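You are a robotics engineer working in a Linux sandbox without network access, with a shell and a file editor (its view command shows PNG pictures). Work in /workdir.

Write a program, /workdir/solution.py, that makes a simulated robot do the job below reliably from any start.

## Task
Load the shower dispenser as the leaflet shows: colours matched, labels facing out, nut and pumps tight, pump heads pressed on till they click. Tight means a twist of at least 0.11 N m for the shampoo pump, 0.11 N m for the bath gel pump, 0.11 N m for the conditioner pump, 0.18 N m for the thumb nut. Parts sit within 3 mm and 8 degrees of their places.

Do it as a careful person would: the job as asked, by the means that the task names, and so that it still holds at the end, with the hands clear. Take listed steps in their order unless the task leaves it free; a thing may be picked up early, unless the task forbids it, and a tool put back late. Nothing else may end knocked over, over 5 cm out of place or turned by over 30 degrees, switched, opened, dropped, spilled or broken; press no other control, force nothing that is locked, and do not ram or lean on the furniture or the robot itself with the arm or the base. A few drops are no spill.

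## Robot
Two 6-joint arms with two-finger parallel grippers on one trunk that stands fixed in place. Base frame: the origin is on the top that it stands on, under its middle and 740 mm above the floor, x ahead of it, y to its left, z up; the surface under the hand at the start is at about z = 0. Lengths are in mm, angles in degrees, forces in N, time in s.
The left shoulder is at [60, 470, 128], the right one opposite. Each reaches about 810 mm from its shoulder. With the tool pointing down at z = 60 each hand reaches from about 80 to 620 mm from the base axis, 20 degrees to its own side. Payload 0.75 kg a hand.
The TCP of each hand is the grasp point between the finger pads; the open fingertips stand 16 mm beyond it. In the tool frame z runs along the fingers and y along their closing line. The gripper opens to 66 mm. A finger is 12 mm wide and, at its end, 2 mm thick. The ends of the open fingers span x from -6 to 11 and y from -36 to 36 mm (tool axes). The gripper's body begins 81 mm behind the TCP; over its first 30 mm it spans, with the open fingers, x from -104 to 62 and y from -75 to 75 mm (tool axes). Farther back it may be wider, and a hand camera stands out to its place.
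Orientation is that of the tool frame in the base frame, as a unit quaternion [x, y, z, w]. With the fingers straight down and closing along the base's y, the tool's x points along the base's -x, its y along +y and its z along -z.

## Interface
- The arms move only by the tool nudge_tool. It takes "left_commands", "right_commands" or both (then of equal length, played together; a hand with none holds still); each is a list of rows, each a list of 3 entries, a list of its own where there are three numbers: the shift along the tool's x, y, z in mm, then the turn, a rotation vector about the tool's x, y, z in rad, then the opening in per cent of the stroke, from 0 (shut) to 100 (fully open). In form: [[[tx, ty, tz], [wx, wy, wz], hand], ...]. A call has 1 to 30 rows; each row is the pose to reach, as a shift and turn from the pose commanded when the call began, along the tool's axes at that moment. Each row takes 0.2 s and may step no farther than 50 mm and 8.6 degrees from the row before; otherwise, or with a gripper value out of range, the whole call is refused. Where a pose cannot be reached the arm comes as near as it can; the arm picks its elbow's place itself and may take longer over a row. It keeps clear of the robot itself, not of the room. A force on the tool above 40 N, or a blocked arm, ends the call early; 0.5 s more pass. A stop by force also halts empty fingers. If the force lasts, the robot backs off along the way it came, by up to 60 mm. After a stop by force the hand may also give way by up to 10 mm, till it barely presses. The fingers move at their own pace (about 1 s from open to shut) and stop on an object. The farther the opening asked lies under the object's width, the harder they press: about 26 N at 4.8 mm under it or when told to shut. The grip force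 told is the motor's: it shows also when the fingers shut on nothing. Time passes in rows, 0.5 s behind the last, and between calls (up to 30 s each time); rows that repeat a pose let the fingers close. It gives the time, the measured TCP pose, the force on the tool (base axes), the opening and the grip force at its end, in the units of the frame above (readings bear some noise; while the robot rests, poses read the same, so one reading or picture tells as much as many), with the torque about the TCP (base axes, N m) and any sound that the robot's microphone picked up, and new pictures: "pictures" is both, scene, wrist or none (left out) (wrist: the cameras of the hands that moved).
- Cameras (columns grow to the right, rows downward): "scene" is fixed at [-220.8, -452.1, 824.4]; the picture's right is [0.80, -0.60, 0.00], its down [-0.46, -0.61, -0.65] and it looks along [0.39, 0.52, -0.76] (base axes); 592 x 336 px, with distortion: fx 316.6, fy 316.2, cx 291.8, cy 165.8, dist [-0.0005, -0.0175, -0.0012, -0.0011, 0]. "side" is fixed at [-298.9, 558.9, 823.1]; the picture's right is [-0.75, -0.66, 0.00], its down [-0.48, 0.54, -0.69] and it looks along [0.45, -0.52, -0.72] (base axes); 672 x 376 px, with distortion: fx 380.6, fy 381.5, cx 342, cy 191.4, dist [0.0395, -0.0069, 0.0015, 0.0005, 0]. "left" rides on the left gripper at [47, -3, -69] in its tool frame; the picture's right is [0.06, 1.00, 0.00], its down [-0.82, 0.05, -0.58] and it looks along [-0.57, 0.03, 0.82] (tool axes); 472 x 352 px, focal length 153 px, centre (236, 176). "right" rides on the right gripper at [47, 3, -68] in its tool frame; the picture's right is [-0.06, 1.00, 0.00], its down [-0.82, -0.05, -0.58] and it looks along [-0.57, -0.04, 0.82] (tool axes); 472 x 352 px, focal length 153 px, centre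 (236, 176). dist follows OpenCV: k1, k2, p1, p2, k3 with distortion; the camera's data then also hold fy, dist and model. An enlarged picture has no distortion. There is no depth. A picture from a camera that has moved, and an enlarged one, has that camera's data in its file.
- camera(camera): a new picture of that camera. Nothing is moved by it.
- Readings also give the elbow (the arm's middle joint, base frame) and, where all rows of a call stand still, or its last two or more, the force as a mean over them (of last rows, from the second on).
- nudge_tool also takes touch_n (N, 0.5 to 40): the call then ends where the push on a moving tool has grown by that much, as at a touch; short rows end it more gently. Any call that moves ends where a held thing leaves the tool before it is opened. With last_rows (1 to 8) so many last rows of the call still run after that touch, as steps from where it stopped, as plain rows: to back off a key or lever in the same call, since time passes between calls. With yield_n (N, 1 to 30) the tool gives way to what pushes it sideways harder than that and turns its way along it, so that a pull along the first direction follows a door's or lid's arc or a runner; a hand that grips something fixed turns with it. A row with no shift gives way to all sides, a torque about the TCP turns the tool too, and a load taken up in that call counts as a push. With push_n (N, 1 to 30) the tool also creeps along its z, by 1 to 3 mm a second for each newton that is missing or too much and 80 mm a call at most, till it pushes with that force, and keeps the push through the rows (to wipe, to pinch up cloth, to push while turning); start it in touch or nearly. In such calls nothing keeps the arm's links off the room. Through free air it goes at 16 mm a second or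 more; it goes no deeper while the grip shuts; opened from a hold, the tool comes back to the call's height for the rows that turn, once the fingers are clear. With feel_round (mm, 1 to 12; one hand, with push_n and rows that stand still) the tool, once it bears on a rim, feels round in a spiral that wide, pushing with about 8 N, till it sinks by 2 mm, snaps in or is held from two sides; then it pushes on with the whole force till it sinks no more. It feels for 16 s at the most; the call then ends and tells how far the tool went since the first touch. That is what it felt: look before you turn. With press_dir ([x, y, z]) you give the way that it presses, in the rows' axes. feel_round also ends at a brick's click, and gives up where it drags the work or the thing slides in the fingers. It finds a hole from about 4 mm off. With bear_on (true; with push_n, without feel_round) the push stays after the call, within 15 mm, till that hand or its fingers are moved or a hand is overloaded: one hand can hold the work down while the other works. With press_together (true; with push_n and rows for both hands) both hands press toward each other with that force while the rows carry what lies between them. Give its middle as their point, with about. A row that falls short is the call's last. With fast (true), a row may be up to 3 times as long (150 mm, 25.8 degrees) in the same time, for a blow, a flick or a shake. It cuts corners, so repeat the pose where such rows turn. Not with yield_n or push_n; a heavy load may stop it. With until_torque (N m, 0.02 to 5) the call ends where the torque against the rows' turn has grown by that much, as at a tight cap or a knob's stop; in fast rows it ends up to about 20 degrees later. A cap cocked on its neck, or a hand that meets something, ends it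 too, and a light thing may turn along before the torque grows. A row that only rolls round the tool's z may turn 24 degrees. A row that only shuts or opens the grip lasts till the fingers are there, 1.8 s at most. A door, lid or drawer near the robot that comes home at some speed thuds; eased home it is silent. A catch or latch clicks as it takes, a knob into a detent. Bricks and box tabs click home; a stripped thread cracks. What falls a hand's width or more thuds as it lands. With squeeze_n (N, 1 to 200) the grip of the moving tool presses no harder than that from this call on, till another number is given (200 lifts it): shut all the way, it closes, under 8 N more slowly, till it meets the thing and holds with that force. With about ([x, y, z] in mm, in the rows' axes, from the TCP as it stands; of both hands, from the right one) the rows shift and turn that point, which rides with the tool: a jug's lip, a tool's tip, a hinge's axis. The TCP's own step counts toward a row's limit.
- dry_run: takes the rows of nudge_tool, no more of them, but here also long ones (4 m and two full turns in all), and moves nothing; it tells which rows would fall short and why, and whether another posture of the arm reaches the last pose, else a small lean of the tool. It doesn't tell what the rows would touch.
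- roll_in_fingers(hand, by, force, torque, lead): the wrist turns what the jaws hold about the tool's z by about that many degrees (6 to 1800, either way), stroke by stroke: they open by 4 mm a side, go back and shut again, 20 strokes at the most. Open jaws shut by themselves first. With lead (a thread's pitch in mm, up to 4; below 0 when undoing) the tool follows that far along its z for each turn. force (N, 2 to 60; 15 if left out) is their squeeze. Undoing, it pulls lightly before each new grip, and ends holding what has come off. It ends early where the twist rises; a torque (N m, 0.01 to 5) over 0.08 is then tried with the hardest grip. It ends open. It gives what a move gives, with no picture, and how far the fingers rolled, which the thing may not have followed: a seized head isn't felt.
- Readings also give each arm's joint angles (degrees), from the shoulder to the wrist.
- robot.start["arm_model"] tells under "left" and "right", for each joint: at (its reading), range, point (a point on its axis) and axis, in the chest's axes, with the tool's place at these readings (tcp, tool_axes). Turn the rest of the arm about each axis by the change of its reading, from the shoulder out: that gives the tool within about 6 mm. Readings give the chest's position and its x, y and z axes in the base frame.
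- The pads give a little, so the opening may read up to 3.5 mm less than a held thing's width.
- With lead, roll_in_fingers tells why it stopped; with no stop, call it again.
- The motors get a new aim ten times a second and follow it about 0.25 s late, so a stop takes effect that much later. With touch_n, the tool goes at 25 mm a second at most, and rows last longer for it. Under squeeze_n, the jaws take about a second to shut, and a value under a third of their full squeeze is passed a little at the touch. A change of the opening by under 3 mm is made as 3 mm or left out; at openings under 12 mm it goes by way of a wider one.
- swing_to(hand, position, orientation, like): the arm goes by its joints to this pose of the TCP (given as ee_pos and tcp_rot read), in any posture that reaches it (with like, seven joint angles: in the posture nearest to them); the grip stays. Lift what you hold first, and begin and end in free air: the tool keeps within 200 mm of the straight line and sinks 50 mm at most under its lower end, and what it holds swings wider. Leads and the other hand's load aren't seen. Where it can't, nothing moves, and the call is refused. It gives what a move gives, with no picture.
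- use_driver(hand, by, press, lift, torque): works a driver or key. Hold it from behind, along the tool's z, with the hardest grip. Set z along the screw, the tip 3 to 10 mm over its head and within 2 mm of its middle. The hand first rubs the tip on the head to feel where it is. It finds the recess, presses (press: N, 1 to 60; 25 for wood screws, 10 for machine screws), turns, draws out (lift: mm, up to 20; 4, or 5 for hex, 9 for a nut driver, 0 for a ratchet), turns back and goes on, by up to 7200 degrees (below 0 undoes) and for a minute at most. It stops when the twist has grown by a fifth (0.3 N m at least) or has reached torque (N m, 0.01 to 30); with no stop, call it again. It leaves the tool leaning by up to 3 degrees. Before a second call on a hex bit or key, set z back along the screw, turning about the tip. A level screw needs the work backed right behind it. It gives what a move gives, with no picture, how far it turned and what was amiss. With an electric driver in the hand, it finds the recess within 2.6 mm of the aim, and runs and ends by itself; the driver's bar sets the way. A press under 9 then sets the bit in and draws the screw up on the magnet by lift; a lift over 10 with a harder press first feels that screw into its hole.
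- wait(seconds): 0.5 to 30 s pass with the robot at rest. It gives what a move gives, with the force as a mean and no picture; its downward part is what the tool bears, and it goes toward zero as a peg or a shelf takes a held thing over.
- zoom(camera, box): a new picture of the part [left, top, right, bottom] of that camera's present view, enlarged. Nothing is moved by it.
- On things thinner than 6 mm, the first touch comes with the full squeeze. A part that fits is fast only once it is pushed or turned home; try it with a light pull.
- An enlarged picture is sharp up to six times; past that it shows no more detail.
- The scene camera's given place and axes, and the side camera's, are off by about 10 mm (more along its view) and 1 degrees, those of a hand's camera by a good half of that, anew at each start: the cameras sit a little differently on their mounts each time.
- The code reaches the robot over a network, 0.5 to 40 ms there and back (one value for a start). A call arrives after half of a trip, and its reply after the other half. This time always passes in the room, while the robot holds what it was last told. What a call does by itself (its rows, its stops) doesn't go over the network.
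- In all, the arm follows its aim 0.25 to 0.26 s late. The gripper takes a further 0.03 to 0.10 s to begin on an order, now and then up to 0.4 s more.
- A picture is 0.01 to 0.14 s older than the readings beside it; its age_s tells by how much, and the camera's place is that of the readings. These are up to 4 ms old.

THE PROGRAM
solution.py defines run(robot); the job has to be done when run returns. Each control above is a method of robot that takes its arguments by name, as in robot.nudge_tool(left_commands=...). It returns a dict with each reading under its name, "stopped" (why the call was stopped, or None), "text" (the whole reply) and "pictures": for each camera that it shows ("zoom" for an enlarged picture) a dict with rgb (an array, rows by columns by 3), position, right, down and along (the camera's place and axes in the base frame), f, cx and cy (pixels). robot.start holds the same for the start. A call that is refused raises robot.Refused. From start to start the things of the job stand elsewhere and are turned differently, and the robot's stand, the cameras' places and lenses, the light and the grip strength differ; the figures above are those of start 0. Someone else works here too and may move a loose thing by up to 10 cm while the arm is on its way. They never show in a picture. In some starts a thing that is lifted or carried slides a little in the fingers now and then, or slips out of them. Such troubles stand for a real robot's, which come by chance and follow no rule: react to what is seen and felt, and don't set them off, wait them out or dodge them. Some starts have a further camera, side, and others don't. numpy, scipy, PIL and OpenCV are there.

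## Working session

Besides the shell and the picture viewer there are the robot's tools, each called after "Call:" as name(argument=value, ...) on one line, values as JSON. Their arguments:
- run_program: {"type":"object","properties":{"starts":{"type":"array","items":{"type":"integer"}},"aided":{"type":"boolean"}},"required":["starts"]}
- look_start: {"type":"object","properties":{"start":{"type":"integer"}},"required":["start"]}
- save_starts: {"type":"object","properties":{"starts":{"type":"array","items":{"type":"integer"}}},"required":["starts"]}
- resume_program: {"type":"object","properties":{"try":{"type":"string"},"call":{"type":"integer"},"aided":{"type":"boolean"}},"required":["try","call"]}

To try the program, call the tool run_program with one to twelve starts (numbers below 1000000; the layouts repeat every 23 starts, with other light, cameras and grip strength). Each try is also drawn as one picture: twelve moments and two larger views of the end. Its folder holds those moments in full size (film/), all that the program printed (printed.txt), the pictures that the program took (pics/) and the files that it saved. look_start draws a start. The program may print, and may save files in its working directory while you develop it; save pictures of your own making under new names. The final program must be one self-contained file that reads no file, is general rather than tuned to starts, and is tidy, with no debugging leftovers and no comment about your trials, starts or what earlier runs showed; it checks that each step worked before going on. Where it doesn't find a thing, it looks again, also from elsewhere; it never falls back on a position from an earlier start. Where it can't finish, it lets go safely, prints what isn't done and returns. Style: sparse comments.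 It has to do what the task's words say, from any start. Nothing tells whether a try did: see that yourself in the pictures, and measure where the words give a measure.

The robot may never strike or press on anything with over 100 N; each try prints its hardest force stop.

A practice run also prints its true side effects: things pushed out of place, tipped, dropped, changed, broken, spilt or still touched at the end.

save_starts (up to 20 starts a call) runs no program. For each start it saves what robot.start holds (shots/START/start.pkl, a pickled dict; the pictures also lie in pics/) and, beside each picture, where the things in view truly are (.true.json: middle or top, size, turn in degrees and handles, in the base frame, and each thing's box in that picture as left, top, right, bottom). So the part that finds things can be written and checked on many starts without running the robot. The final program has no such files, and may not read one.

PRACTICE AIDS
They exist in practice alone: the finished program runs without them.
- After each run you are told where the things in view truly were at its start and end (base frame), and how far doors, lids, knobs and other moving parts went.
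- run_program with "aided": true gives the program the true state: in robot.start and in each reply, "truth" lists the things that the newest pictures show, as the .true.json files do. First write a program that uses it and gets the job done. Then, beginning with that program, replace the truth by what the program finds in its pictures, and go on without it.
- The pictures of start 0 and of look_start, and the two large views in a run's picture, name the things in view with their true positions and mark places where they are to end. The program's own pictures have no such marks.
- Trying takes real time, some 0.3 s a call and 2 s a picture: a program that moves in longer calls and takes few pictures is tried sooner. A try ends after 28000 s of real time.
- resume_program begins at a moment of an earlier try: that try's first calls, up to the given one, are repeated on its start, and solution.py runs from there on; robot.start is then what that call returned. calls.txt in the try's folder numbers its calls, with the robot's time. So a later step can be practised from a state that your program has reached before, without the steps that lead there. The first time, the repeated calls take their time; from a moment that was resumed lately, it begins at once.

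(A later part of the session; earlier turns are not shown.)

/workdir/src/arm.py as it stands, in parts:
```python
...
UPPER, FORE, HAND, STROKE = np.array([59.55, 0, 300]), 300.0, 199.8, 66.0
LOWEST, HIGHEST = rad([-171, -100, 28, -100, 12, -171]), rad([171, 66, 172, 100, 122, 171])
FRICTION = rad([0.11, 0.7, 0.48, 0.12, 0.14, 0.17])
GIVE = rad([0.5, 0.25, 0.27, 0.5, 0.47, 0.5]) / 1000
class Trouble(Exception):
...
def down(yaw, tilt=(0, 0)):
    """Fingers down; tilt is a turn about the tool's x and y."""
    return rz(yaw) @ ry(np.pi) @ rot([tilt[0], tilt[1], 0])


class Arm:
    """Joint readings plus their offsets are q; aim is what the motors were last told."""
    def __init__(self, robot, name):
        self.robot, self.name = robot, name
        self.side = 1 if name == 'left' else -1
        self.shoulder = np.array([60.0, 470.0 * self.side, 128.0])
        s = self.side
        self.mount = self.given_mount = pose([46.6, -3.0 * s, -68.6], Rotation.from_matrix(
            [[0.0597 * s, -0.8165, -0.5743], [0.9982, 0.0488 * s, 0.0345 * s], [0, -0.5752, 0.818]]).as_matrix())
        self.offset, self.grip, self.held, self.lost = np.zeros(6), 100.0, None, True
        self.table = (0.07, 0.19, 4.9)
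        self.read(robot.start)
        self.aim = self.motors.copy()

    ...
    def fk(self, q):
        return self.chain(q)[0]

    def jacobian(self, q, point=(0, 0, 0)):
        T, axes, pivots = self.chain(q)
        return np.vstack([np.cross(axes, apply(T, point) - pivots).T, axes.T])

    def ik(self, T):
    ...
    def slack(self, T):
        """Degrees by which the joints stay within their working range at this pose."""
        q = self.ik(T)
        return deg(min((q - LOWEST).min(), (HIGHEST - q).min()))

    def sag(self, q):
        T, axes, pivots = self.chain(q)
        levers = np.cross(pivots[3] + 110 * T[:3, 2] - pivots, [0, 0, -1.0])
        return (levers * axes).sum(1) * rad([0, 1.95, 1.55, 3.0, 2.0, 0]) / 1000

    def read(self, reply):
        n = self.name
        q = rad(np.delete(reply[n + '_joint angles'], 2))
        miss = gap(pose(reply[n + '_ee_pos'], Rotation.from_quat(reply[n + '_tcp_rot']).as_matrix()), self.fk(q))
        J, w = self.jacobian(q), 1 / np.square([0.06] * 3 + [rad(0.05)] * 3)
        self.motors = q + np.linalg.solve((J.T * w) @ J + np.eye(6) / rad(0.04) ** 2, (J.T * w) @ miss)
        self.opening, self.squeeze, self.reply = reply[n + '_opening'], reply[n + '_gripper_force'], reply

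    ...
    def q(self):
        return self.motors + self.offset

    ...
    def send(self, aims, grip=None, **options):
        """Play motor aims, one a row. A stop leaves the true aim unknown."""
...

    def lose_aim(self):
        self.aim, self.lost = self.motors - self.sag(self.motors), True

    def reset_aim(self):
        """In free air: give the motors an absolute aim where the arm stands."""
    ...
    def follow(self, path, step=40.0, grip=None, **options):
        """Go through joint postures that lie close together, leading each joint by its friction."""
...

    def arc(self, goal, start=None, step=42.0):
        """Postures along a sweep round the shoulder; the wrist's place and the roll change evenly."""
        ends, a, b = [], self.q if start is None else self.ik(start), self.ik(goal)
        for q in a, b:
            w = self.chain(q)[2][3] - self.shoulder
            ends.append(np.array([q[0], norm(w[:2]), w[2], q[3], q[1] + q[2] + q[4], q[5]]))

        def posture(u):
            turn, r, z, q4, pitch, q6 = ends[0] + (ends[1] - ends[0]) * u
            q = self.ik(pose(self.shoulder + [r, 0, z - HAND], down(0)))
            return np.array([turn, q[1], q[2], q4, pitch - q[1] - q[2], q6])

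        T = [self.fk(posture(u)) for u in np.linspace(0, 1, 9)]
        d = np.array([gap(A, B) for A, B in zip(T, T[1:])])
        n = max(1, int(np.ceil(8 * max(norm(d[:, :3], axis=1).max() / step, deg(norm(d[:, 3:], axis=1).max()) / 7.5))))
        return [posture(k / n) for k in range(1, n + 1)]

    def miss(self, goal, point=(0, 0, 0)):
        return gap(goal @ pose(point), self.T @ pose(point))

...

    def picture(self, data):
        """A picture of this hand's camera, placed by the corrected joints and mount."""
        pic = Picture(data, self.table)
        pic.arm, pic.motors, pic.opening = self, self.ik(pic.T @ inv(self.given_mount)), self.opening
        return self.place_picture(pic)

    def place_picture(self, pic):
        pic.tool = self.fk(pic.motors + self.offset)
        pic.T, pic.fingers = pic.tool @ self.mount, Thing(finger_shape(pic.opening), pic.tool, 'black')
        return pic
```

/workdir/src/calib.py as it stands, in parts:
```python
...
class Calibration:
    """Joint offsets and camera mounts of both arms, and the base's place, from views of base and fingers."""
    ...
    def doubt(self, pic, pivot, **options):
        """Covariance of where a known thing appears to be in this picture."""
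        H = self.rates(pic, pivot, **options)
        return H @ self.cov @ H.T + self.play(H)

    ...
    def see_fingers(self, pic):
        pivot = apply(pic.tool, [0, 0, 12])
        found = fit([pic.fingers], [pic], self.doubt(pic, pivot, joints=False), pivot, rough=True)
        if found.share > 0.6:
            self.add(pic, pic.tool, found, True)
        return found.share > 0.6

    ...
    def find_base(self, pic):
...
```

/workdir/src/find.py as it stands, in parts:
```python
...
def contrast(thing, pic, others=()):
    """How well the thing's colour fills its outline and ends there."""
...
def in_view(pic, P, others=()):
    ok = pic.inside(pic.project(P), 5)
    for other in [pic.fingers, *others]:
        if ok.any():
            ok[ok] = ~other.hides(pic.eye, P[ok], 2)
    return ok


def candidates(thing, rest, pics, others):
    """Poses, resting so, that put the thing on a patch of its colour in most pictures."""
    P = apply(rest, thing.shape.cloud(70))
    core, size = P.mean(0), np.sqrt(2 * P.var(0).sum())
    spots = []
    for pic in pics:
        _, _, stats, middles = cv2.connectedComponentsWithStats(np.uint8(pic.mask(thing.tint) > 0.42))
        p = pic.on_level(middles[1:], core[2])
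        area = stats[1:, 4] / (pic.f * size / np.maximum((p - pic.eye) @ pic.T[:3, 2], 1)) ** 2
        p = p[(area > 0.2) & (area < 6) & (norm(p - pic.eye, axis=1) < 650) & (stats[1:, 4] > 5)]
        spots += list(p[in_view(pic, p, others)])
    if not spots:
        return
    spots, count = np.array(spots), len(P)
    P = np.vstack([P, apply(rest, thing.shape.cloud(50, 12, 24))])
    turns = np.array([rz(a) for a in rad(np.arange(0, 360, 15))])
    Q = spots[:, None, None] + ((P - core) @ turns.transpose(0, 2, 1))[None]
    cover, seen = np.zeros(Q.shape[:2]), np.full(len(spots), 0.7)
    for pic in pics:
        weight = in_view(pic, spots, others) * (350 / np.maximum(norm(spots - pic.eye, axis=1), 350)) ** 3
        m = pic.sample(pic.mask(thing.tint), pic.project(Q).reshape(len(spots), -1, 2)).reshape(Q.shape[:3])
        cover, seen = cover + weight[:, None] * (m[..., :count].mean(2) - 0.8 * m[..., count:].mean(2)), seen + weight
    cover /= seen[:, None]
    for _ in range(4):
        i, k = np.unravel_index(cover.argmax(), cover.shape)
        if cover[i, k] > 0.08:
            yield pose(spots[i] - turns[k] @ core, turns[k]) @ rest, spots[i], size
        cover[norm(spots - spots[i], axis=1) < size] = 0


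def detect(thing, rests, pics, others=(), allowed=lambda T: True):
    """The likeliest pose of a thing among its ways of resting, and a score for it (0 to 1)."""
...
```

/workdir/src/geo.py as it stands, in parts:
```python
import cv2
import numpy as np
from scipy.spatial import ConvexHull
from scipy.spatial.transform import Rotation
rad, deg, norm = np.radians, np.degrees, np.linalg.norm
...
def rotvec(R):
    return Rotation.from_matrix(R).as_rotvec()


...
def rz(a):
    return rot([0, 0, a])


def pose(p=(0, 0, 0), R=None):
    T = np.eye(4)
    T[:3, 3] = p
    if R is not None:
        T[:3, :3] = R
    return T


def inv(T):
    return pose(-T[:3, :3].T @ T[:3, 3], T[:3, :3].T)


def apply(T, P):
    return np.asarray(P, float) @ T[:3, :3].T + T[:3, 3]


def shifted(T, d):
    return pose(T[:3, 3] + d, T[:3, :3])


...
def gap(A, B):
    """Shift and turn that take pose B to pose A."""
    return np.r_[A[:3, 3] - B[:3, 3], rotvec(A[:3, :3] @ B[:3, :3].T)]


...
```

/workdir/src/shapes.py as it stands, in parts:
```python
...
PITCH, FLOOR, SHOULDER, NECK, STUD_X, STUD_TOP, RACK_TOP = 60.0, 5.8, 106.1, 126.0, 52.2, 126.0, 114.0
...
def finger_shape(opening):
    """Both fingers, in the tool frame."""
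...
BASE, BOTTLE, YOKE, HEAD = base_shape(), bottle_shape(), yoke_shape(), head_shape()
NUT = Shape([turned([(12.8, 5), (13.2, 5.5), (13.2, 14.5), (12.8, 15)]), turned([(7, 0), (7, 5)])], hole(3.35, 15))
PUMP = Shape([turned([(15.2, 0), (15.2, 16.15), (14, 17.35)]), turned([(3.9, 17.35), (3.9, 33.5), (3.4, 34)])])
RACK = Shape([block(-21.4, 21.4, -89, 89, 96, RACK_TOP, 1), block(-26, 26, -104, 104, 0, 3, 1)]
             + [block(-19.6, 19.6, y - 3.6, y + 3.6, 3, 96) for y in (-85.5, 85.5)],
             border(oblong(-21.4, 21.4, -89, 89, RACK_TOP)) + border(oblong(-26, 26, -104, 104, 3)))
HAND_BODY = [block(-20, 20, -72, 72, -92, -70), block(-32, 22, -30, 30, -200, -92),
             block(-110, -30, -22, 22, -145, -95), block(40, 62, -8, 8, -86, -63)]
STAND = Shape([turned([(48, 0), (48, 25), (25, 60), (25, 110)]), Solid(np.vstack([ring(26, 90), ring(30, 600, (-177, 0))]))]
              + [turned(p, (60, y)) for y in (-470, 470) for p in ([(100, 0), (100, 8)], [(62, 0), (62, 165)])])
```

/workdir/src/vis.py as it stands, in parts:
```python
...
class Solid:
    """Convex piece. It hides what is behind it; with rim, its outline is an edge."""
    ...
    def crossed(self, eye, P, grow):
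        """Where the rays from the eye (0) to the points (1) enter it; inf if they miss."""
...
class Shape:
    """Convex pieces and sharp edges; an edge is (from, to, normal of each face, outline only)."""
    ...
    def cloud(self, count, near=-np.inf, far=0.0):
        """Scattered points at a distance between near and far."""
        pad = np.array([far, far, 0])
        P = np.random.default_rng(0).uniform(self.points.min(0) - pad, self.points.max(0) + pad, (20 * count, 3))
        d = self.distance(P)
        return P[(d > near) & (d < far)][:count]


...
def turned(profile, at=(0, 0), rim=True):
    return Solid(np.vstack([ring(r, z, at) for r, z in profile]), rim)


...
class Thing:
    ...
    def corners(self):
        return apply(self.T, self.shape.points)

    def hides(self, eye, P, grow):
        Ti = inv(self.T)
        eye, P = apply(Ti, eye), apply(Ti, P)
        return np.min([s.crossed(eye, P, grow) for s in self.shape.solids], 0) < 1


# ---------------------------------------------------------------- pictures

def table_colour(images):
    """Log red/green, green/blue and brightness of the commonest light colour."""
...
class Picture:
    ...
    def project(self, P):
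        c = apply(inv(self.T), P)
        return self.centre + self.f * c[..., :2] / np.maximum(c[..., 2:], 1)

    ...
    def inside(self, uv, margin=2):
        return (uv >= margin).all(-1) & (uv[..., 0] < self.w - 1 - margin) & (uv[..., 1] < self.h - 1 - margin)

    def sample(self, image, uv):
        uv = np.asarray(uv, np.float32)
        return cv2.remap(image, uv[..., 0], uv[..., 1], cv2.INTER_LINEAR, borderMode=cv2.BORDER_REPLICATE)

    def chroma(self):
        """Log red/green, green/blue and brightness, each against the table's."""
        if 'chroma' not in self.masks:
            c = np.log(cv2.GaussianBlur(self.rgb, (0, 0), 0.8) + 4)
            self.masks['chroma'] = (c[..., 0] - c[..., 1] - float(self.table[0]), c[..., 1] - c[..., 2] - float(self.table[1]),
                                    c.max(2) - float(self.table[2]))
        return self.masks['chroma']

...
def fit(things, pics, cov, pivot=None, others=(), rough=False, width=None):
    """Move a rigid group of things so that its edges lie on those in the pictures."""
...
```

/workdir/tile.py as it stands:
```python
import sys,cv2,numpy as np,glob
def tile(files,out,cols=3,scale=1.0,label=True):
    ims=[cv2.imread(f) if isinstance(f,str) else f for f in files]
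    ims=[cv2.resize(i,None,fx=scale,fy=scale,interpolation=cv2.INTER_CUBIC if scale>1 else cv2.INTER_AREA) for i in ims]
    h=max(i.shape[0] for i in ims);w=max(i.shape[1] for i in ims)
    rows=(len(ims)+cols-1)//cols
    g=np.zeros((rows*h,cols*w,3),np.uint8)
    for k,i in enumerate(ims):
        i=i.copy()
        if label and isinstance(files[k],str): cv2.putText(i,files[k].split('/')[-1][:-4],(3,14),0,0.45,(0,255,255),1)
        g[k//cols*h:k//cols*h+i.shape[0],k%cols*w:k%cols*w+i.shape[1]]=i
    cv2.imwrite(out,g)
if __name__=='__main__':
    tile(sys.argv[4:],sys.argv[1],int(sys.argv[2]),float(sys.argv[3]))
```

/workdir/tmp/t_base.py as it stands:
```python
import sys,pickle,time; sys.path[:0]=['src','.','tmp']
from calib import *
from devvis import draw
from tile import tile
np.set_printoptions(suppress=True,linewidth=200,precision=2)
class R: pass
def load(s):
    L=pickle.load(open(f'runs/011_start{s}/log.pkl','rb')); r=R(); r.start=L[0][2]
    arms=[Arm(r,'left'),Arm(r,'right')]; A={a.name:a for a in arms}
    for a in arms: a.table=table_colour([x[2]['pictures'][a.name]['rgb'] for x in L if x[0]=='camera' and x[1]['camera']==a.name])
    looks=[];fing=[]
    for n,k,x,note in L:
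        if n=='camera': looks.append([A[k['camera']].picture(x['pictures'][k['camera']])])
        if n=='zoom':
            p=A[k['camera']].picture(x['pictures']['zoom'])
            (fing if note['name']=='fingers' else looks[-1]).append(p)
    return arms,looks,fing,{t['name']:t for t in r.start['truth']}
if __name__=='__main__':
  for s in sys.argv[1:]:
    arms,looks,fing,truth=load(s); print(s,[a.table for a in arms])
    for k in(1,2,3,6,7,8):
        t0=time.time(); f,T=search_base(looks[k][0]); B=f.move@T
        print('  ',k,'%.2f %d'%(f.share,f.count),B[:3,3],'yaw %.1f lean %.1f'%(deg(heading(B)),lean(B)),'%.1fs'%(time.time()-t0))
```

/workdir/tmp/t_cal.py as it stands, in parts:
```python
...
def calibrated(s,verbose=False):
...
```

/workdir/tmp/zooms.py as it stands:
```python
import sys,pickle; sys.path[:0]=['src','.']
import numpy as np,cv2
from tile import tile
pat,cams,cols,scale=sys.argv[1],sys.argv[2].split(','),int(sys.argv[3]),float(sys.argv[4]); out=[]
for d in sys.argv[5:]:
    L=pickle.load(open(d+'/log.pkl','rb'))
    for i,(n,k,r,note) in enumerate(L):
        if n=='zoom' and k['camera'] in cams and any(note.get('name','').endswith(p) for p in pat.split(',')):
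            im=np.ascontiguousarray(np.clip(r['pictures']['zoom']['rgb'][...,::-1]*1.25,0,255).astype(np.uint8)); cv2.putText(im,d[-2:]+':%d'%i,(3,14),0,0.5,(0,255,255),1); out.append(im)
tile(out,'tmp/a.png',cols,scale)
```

```bash
cd /workdir; cat > tmp/t_rest.py <<'EOF'
from t_cal import *
out=[]
for s in('5','21','18','10','11','22'):
    arms,looks,C,truth=calibrated(s); c=np.array(truth['locking yoke']['centre'][:2])
    G=np.stack(np.meshgrid(c[0]+np.arange(-110,110,.5),c[1]+np.arange(130,-110,-.5),14.),-1)[:,:,0]
    best=None
    for l in looks:
        for p in l[0:1]:
            uv=p.project(G); sc=p.inside(uv).mean()-norm(p.eye[:2]-c)/1000
            if best is None or sc>best[0]: best=sc,l
    im=None
    for p in best[1]:
        uv=p.project(G); x=p.sample(p.rgb,uv); im=x if im is None else np.where(p.inside(uv)[...,None],x,im)
    im=np.ascontiguousarray(np.clip(im[...,::-1]*1.3,0,255).astype(np.uint8))
    for k in range(0,480,40): im[k,::4]=(0,0,255); im[::4,min(k,439)]=(0,0,255)
    out.append(im)
tile(out,'tmp/a.png',3)
EOF
python3 tmp/t_rest.py; python3 tmp/zooms.py pump right 3 0.9 runs/010_start0; cp tmp/a.png tmp/b.png; python3 tmp/t_rest.py
```

```text
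(no output)
```

View /workdir/tmp/a.png

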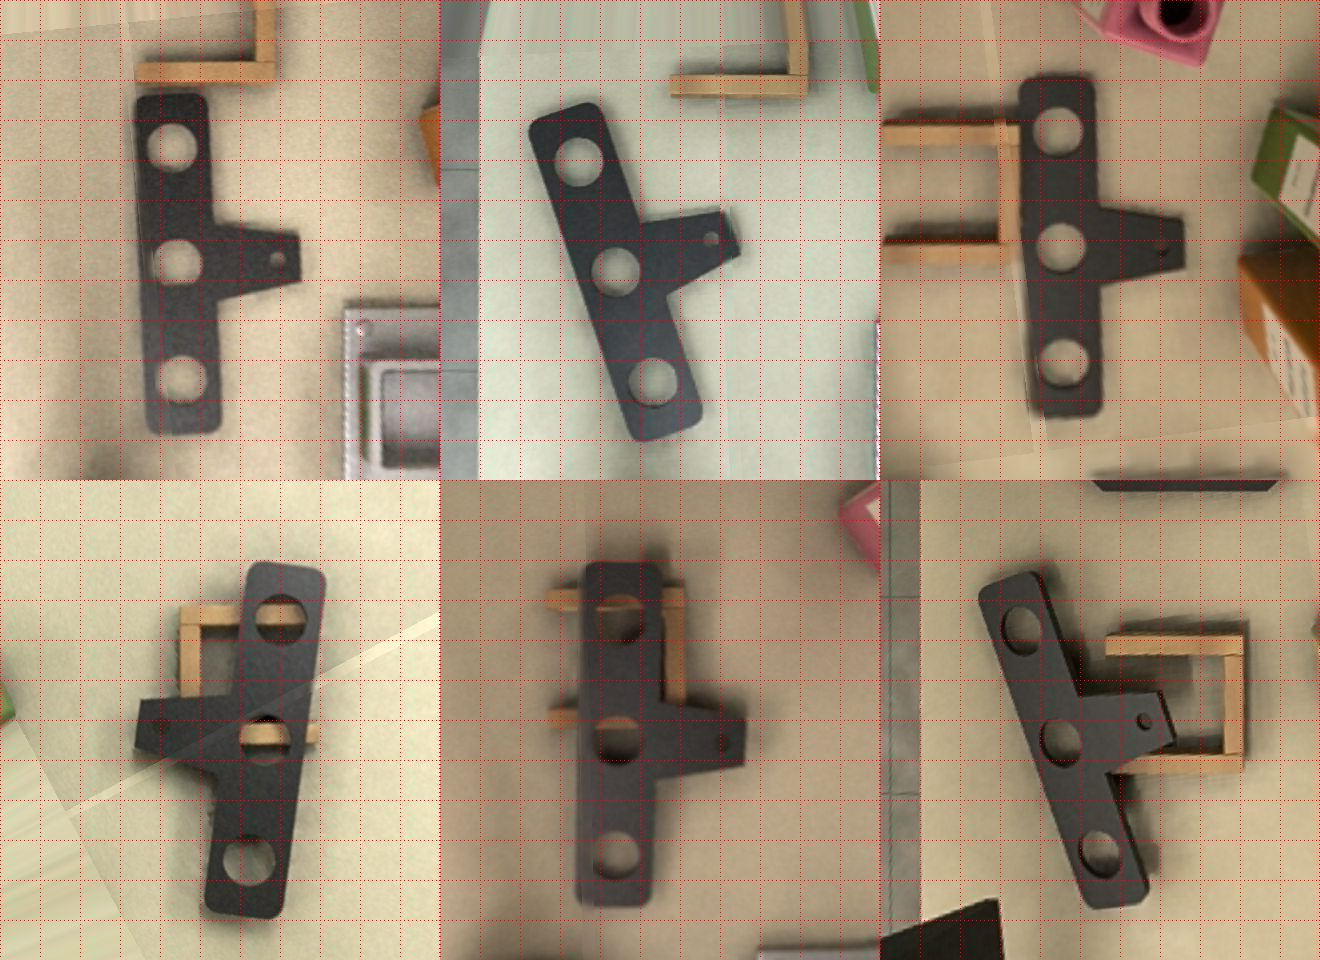

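```bash
cd /workdir; python3 - <<'EOF'
s=open('src/arm.py').read()
old=s[s.index("    def arc(self"):s.index("    def miss(self")]
new='''    def polar(self, T):
        """Bearing, radius and height of the wrist, then the tool's yaw against that bearing and its tilt."""
        w = T[:3, 3] - T[:3, 2] * HAND - self.shoulder
        bearing = np.arctan2(w[1], w[0])
        x, y, z, s = Rotation.from_matrix(down(bearing).T @ T[:3, :3]).as_quat(canonical=True)
        yaw = -2 * np.arctan2(z, s)
        return np.array([bearing, norm(w[:2]), w[2], yaw, *rotvec(down(bearing + yaw).T @ T[:3, :3])[:2]])

    def unpolar(self, v):
        R = down(v[0] + v[3], v[4:])
        return pose(self.shoulder + rz(v[0]) @ [v[1], 0, v[2]] + R[:, 2] * HAND, R)

    def arc(self, goal, start=None, step=42.0):
        """Postures along a sweep round the shoulder."""
        a, b = self.polar(self.T if start is None else start), self.polar(goal)
        T = [self.unpolar(v) for v in np.linspace(a, b, 7)]
        d = np.array([gap(A, B) for A, B in zip(T, T[1:])])
        n = max(1, int(np.ceil(6 * max(norm(d[:, :3], axis=1).max() / step, deg(norm(d[:, 3:], axis=1).max()) / 7.5))))
        return [self.ik(self.unpolar(v)) for v in np.linspace(a, b, n + 1)[1:]]

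    def bearing(self, p):
        return np.arctan2(p[1] - self.shoulder[1], p[0] - self.shoulder[0])

    def raised(self, T, z):
        """The pose lifted to at least that height, and drawn in as far as it must be to reach it."""
        T = shifted(T, [0, 0, max(0, z - T[2, 3])])
        for _ in range(30):
            if self.ik(T)[2] > LOWEST[2]:
                break
            T = shifted(T, rz(self.bearing(T[:3, 3])) @ [-8, 0, 0])
        return T

    def lean_on(self, q, force, point=(0, 0, 0)):
        """The motors' aim that pushes with this force (base axes) at posture q."""
        torque = self.jacobian(q, point)[:3].T @ force
        return q - self.offset - self.sag(q) + GIVE * torque + FRICTION * np.tanh(torque / 300)

'''
s=s.replace(old,new)
s=s.replace("self.table = (0.07, 0.19, 4.9)","self.table, self.lens = (0.07, 0.19, 4.9), Picture(robot.start['pictures'][name])")
s=s.replace('''    def picture(self, data):''','''    def snap(self, P=None, pad=6):
        """A picture of this hand's camera, enlarged round the points if there are any."""
        if P is None:
            return self.picture(self.robot.camera(camera=self.name)['pictures'][self.name])
        self.lens.T, size = self.T @ self.mount, np.array([self.lens.w, self.lens.h])
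        uv = np.clip(self.lens.project(P), 0, size)
        half = np.clip((np.ptp(uv, axis=0) / 2 + pad) / size, 1 / 12, 0.5).max() * size
        middle = np.clip((uv.min(0) + uv.max(0)) / 2, half, size - half)
        box = np.clip([middle - half, middle + half], 0, size).ravel().round(2).tolist()
        return self.picture(self.robot.zoom(camera=self.name, box=box)['pictures']['zoom'])

    def picture(self, data):''')
s=s.replace('''        """A picture of this hand's camera, placed by the corrected joints and mount."""\n''','')
s=s.replace("    def place_picture(self, pic):\n","    def place_picture(self, pic):\n        \"\"\"Set the camera's place by the corrected joints and mount.\"\"\"\n")
open('src/arm.py','w').write(s)

s=open('src/vis.py').read()
s=s.replace('''        return np.min([s.crossed(eye, P, grow) for s in self.shape.solids], 0) < 1
''','''        return np.min([s.crossed(eye, P, grow) for s in self.shape.solids], 0) < 1

    def distance(self, P):
        return self.shape.distance(apply(inv(self.T), P)).min()
''')
open('src/vis.py','w').write(s)

s=open('src/shapes.py').read()
s=s.replace('''PUMP = Shape([turned([(15.2, 0), (15.2, 16.15), (14, 17.35)]), turned([(3.9, 17.35), (3.9, 33.5), (3.4, 34)])])
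''','''COLLAR = Shape([turned([(15.2, 0), (15.2, 16.15), (14, 17.35)])])
STEM = Shape([turned([(3.9, 17.35), (3.9, 33.5), (3.4, 34)]), turned([(2.8, -104), (2.8, 0)])])
''')
s+='''BEHIND = Shape([Solid([(x, y, z) for x, z in ((150, 0), (285, 270), (500, 270), (500, 0)) for y in (-450, 450)])])


def skin(solids, step):
    """Points along the edges of convex pieces."""
    P = []
    for s in solids:
        for a, b in {tuple(sorted(e)) for f in ConvexHull(s.points).simplices for e in zip(f, np.roll(f, 1))}:
            P.append(np.linspace(s.points[a], s.points[b], 2 + int(norm(s.points[a] - s.points[b]) / step)))
    P = np.vstack(P)
    return P[np.unique((P / step * 2).round(), axis=0, return_index=True)[1]]


@functools.lru_cache
def hand_points(opening):
    fingers = finger_shape(opening).solids
    return np.vstack([skin(fingers[::2], 6), skin(fingers[1::2], 14), skin(HAND_BODY, 20)])
'''
open('src/shapes.py','w').write(s)
s=open('src/geo.py').read()
s=s.replace("import cv2\n","import functools\nimport itertools\nfrom types import SimpleNamespace\n\nimport cv2\n")
open('src/geo.py','w').write(s)
EOF
cat > src/cell.py <<'EOF'
from find import *


# ---------------------------------------------------------------- the work place

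COLOURS = {'green': 'shampoo', 'orange': 'bath gel', 'pink': 'conditioner'}
UP, ROUND = np.array([0, 0, 1.0]), list(range(0, 360, 15))
TILTS = (0, -10, 10, -20, 20, -27, 27, -33, 33)
LOOKOUTS = (150, 70, 0), (60, 180, 70), (80, 300, 0), (280, 330, 0), (250, 160, -70)


def kind(shape, width, grips, yaws, pad, level=0.0, white=None, tilts=TILTS, turns=(0,), beside=2.4):
    """grips: points that the pads take, pad mm beyond the TCP; turns: the turns that make no difference."""
    solids = shape.solids + (white.solids if white else [])
    return SimpleNamespace(shape=shape, white=white, whole=Shape(solids), skin=skin(solids, 10), width=width, level=level, turns=turns, grasps=[
        pose(p, down(rad(yaw), (0, rad(tilt)))) @ pose([-beside, 0, -pad]) for p in grips for yaw in yaws for tilt in tilts], pad=pad)


KINDS = {
    'bottle': kind(BOTTLE, 42, [(0, 0, 88)], (90, 270), 8),
    'yoke': kind(YOKE, 40, [(0, y, 2) for y in (-31, 31)], (90, 270), 14, 8, tilts=TILTS[:5]),
    'nut': kind(NUT, 26.4, [(0, 0, 10)], ROUND, 8, tilts=(0,), turns=ROUND, beside=0),
    'pump': kind(COLLAR, 30.4, [(0, 0, 10.5)], ROUND, 9, RACK_TOP, STEM, turns=ROUND),
    'head': kind(HEAD, 25.2, [(0, 0, 17)], [a for a in ROUND if abs((a + 90) % 180 - 90) <= 45], 7),
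}


class Part(Thing):
    def __init__(self, sort, tint):
        self.sort, self.kind, self.fitted = sort, KINDS[sort], None
        super().__init__(self.kind.whole, None, tint)
        self.name = f"{COLOURS.get(tint, '')} {sort}".strip()

    def pieces(self, T=None):
        T = self.T if T is None else T
        return [Thing(self.kind.shape, T, self.tint)] + ([Thing(self.kind.white, T)] if self.kind.white else [])


class Patch:
    """A low obstacle, known by the spots of the table that it covers."""

    def __init__(self, spots, height):
        self.spots, self.height = np.vstack([spots, [1e4, 1e4]]), height

    def distance(self, P):
        return np.maximum(cKDTree(self.spots).query(P[:, :2])[0] - 1, P[:, 2] - self.height).min()


class Lost(Trouble):
    """A part is not where it was thought to be."""


class Cell:
    """What stands where, and moving and looking among it."""

    def __init__(self, robot):
        self.robot, self.arms = robot, [Arm(robot, 'left'), Arm(robot, 'right')]
        self.calib = Calibration(self.arms)
        self.parts = {(sort, tint): Part(sort, tint) for sort, tints in (
            ('bottle', COLOURS), ('pump', COLOURS), ('yoke', ['black']), ('head', COLOURS), ('nut', ['brass'])) for tint in tints}
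        self.fixed, self.rest, self.active, self.shots = [Thing(STAND, pose())], [], None, []

    @property
    def base(self):
        return Thing(BASE, self.calib.base)

    def things(self, *but):
        """All that is known to stand about, except for the given parts."""
        for p in self.parts.values():
            if p.fitted is not None:
                p.T = self.calib.base @ p.fitted
        held = [a.held for a in self.arms]
        return self.fixed + [self.base] + [p for p in self.parts.values() if p.T is not None and p not in but and p not in held]

    def nearest(self, p):
        return min(self.arms, key=lambda arm: norm(arm.shoulder - p))

    def gaps(self, P, *but):
        """Distance of the points from each obstacle; the last is the space behind the base, where the leaflet stands."""
        return np.array([t.distance(P) for t in self.things(*but) + self.rest + [Thing(BEHIND, self.calib.base)]])

    def go(self, arm, goal, opening=None):
        """Move over everything that is in the way."""
        if self.active not in (None, arm):
            self.park(self.active)
        self.active = arm
        arm.reset_aim()
        P = hand_points(round(max(arm.opening, opening or 0)))
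        if arm.held:
            P = np.vstack([P, apply(arm.hold, arm.held.kind.skin)])
        need = np.minimum(np.minimum(self.gaps(apply(arm.T, P)), self.gaps(apply(goal, P))) - 3, 14)
        far = norm((goal - arm.T)[:2, 3]) > 50
        lowest = NECK + 12 - min(apply(T, P)[:, 2].min() - T[2, 3] for T in (arm.T, goal)) if far else 0
        for z in [lowest] + [z for z in range(90, 361, 30) if z > lowest]:
            stops = [arm.T, arm.raised(arm.T, z), arm.raised(goal, z), goal]
            path = [q for A, B in zip(stops, stops[1:]) if norm(A - B) > 1e-6 for q in arm.arc(B, A)]
            fine = [a + (b - a) * u for a, b in zip([arm.q] + path, path) for u in (0.5, 1)]
            if all(arm.slack(arm.fk(q)) > -3 and (self.gaps(apply(arm.fk(q), P)) > need).all() for q in fine):
                break
        else:
            raise Trouble('there is no free way')
        if path:
            arm.must(arm.follow(path, grip=opening and 100 * opening / STROKE))

    def park(self, arm):
        self.active = None
        self.go(arm, pose([290, 450 * arm.side, 320], down(0)))
        self.active = None

    def visit(self, arm, target, offset):
        """Bring the hand's camera near target + offset, with the target in its free view."""
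        options = []
        for pull, yaw, tilt in itertools.product(range(0, 300, 25), rad(np.arange(-150, 151, 30)), rad([-30, -15, 0, 15])):
            eye = target + offset + rz(arm.bearing(target)) @ [-pull, 0, 0]
            R = down(arm.bearing(eye) + yaw, (0, tilt))
            x, y, z = R.T @ (target - eye)
            cost = (np.arctan2(-x, z) - 0.12) ** 2 / 0.03 + np.arctan2(y, z) ** 2 / 0.2 + (yaw / 2) ** 2 + (tilt / 0.5) ** 2 + pull / 25
            options.append((cost, pose(eye - R @ arm.mount[:3, 3], R)))
        for _, T in sorted(options, key=lambda o: o[0]):
            if arm.slack(T) > 2 and self.gaps(apply(T, hand_points(STROKE)))[:-1].min() > 15:
                return self.go(arm, T, STROKE)
        raise Trouble('there is no place to look from')

    def tour(self, arm):
        """Go round the lookouts and give a picture from each."""
        for x, y, yaw in LOOKOUTS:
            p = np.array([x, y * arm.side, 320])
            self.go(arm, pose(p, down(arm.bearing(p) + rad(yaw) * arm.side)), STROKE)
            yield arm.snap()

    def calibrate(self, arm):
        shots, close, seen = [], [], False
        for pic in self.tour(arm):
            shots.append(pic)
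            arm.table = table_colour([p.rgb for p in shots])
            if len(shots) in (1, 4):
                self.calib.see_fingers(arm.snap(np.array([apply(arm.T, [2, y, 8]) for y in (-42, 42)]), 14))
            seen = self.see_base(arm, close) or seen if seen else self.calib.find_base(arm.place_picture(pic))
        if not seen:
            raise Trouble('the base is not to be seen')
        for offset in (-110, 0, 265), (0, 0, 275), (70, 0, 275):
            self.visit(arm, apply(self.calib.base, [15, 0, 25]), self.calib.base[:3, :3] @ offset)
            shots.append(arm.snap())
            self.see_base(arm, close)
        for pic in shots + close:
            pic.table, pic.masks = arm.table, {}
        self.shots += shots
        return close

    def see_base(self, arm, kept=None):
        pic = arm.snap(self.base.corners(), 8)
        good = self.calib.see_base(pic, [t for t in self.things() if t.shape is not BASE])
        if good and kept is not None:
            kept.append(pic)
        return good

    def survey(self):
        for arm in self.arms:
            arm.reset_aim()
            arm.must(arm.follow(arm.arc(arm.raised(arm.T, 300))))
            arm.must(arm.follow(arm.arc(pose([290, 450 * arm.side, 320], down(0)))))
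        self.read_tags([pic for arm in self.arms for pic in self.calibrate(arm)])
        for pic in self.shots:
            pic.arm.place_picture(pic)
        for part in self.parts.values():
            self.spot(part, self.shots)
        pumps = np.array([p.T[:3, 3] for p in self.parts.values() if p.sort == 'pump' and p.T is not None])
        if len(pumps) > 1:
            along = np.linalg.svd(pumps - pumps.mean(0))[2][0]
            self.fixed.append(Thing(RACK, pose([*pumps.mean(0)[:2], 0], rz(np.arctan2(along[0], -along[1]))), 'wood'))

    def read_tags(self, pics):
        """Which pocket has which colour on its tag."""
        spots = np.array([[(-28.4, y + dy, z) for dy in (-15, -8, 0, 8, 15) for z in (15, 26)] for y in (PITCH, 0, -PITCH)])
        hues = np.zeros((3, 2))
        for pic in pics:
            pic.arm.place_picture(pic)
            P, eye = apply(self.calib.base, spots), apply(inv(self.calib.base), pic.eye)
            if in_view(pic, P.reshape(-1, 3)).all():
                hue = np.median(pic.sample(np.dstack(pic.chroma()[:2]), pic.project(P)), 1)
                hues += (hue - hue.mean(0)) * max(0, (-28.4 - eye[0]) / norm(eye)) ** 2
        usual = {'green': (-0.27, 0.15), 'orange': (0.42, 0.15), 'pink': (0.49, -0.05)}
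        order = max(itertools.permutations(COLOURS), key=lambda tints: (hues * [usual[t] for t in tints]).sum())
        if not hues.any():
            raise Trouble('the colour tags are not to be seen')
        self.pocket = dict(zip(order, (PITCH, 0, -PITCH)))

    def spot(self, part, pics):
        T, score = detect(part, [pose([0, 0, part.kind.level])], pics, self.things(part))
        part.T = T if score > 0.18 else None
        return part.T is not None

    def look(self, arm, part, cov, rough=False):
        """Measure a part afresh, given how far off it may be."""
        pivot = apply(part.T, part.kind.shape.points.mean(0))
        pic = arm.snap(part.pieces()[0].corners(), 10 if rough else 5)
        others = [pic.fingers] + [t for t in self.things(part) if norm(t.T[:2, 3] - pivot[:2]) < 220]
        cov = cov + self.calib.doubt(pic, pivot)
        found = fit(part.pieces(), [pic], cov, pivot, others, rough)
        T = found.move @ part.T
        if found.share < 0.5 or (contrast(part.pieces(T)[0], pic, others[1:]) or 0) < 0.15:
            raise Lost(f'the {part.name} is not where it was')
        part.T = T
        return pic
EOF
sed -i 's/from scipy.spatial import ConvexHull/from scipy.spatial import ConvexHull, cKDTree/' src/geo.py
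python3 - <<'EOF'
s=open('/workdir/src/arm.py').read()
s=s.replace('''    def lose_aim(self):''','''    def must(self, went):
        if not went:
            raise Trouble(f"the {self.name} arm was stopped: {self.reply['stopped'] or 'out of reach'}")

    def set_opening(self, opening):
        return self.send([self.aim], 100 * opening / STROKE)

    def lose_aim(self):''')
s=s.replace("self.offset, self.grip, self.held, self.lost = np.zeros(6), 100.0, None, True","self.offset, self.grip, self.lost = np.zeros(6), 100.0, True\n        self.held = self.hold = None")
open('/workdir/src/arm.py','w').write(s)
s=open('/workdir/src/find.py').read()
s=s.replace("P = apply(rest, thing.shape.cloud(70))","P = apply(rest, thing.shape.cloud(70))")
open('/workdir/src/find.py','w').write(s)
EOF
sed -n 1,12p runs/011_start22/calls.txt | cut -c1-200; du -sh runs; df -h /workdir | tail -1
```

```text
1 0.8 s swing_to
2 3.5 s nudge_tool
3 4.2 s swing_to
4 6.5 s nudge_tool
5 8.1 s nudge_tool
6 8.1 s camera
7 8.1 s zoom
8 8.1 s zoom
9 9.9 s nudge_tool
10 9.9 s camera
11 9.9 s zoom
12 9.9 s zoom
781M	runs
/dev/vda        252G  2.4G   79G   3% /
```

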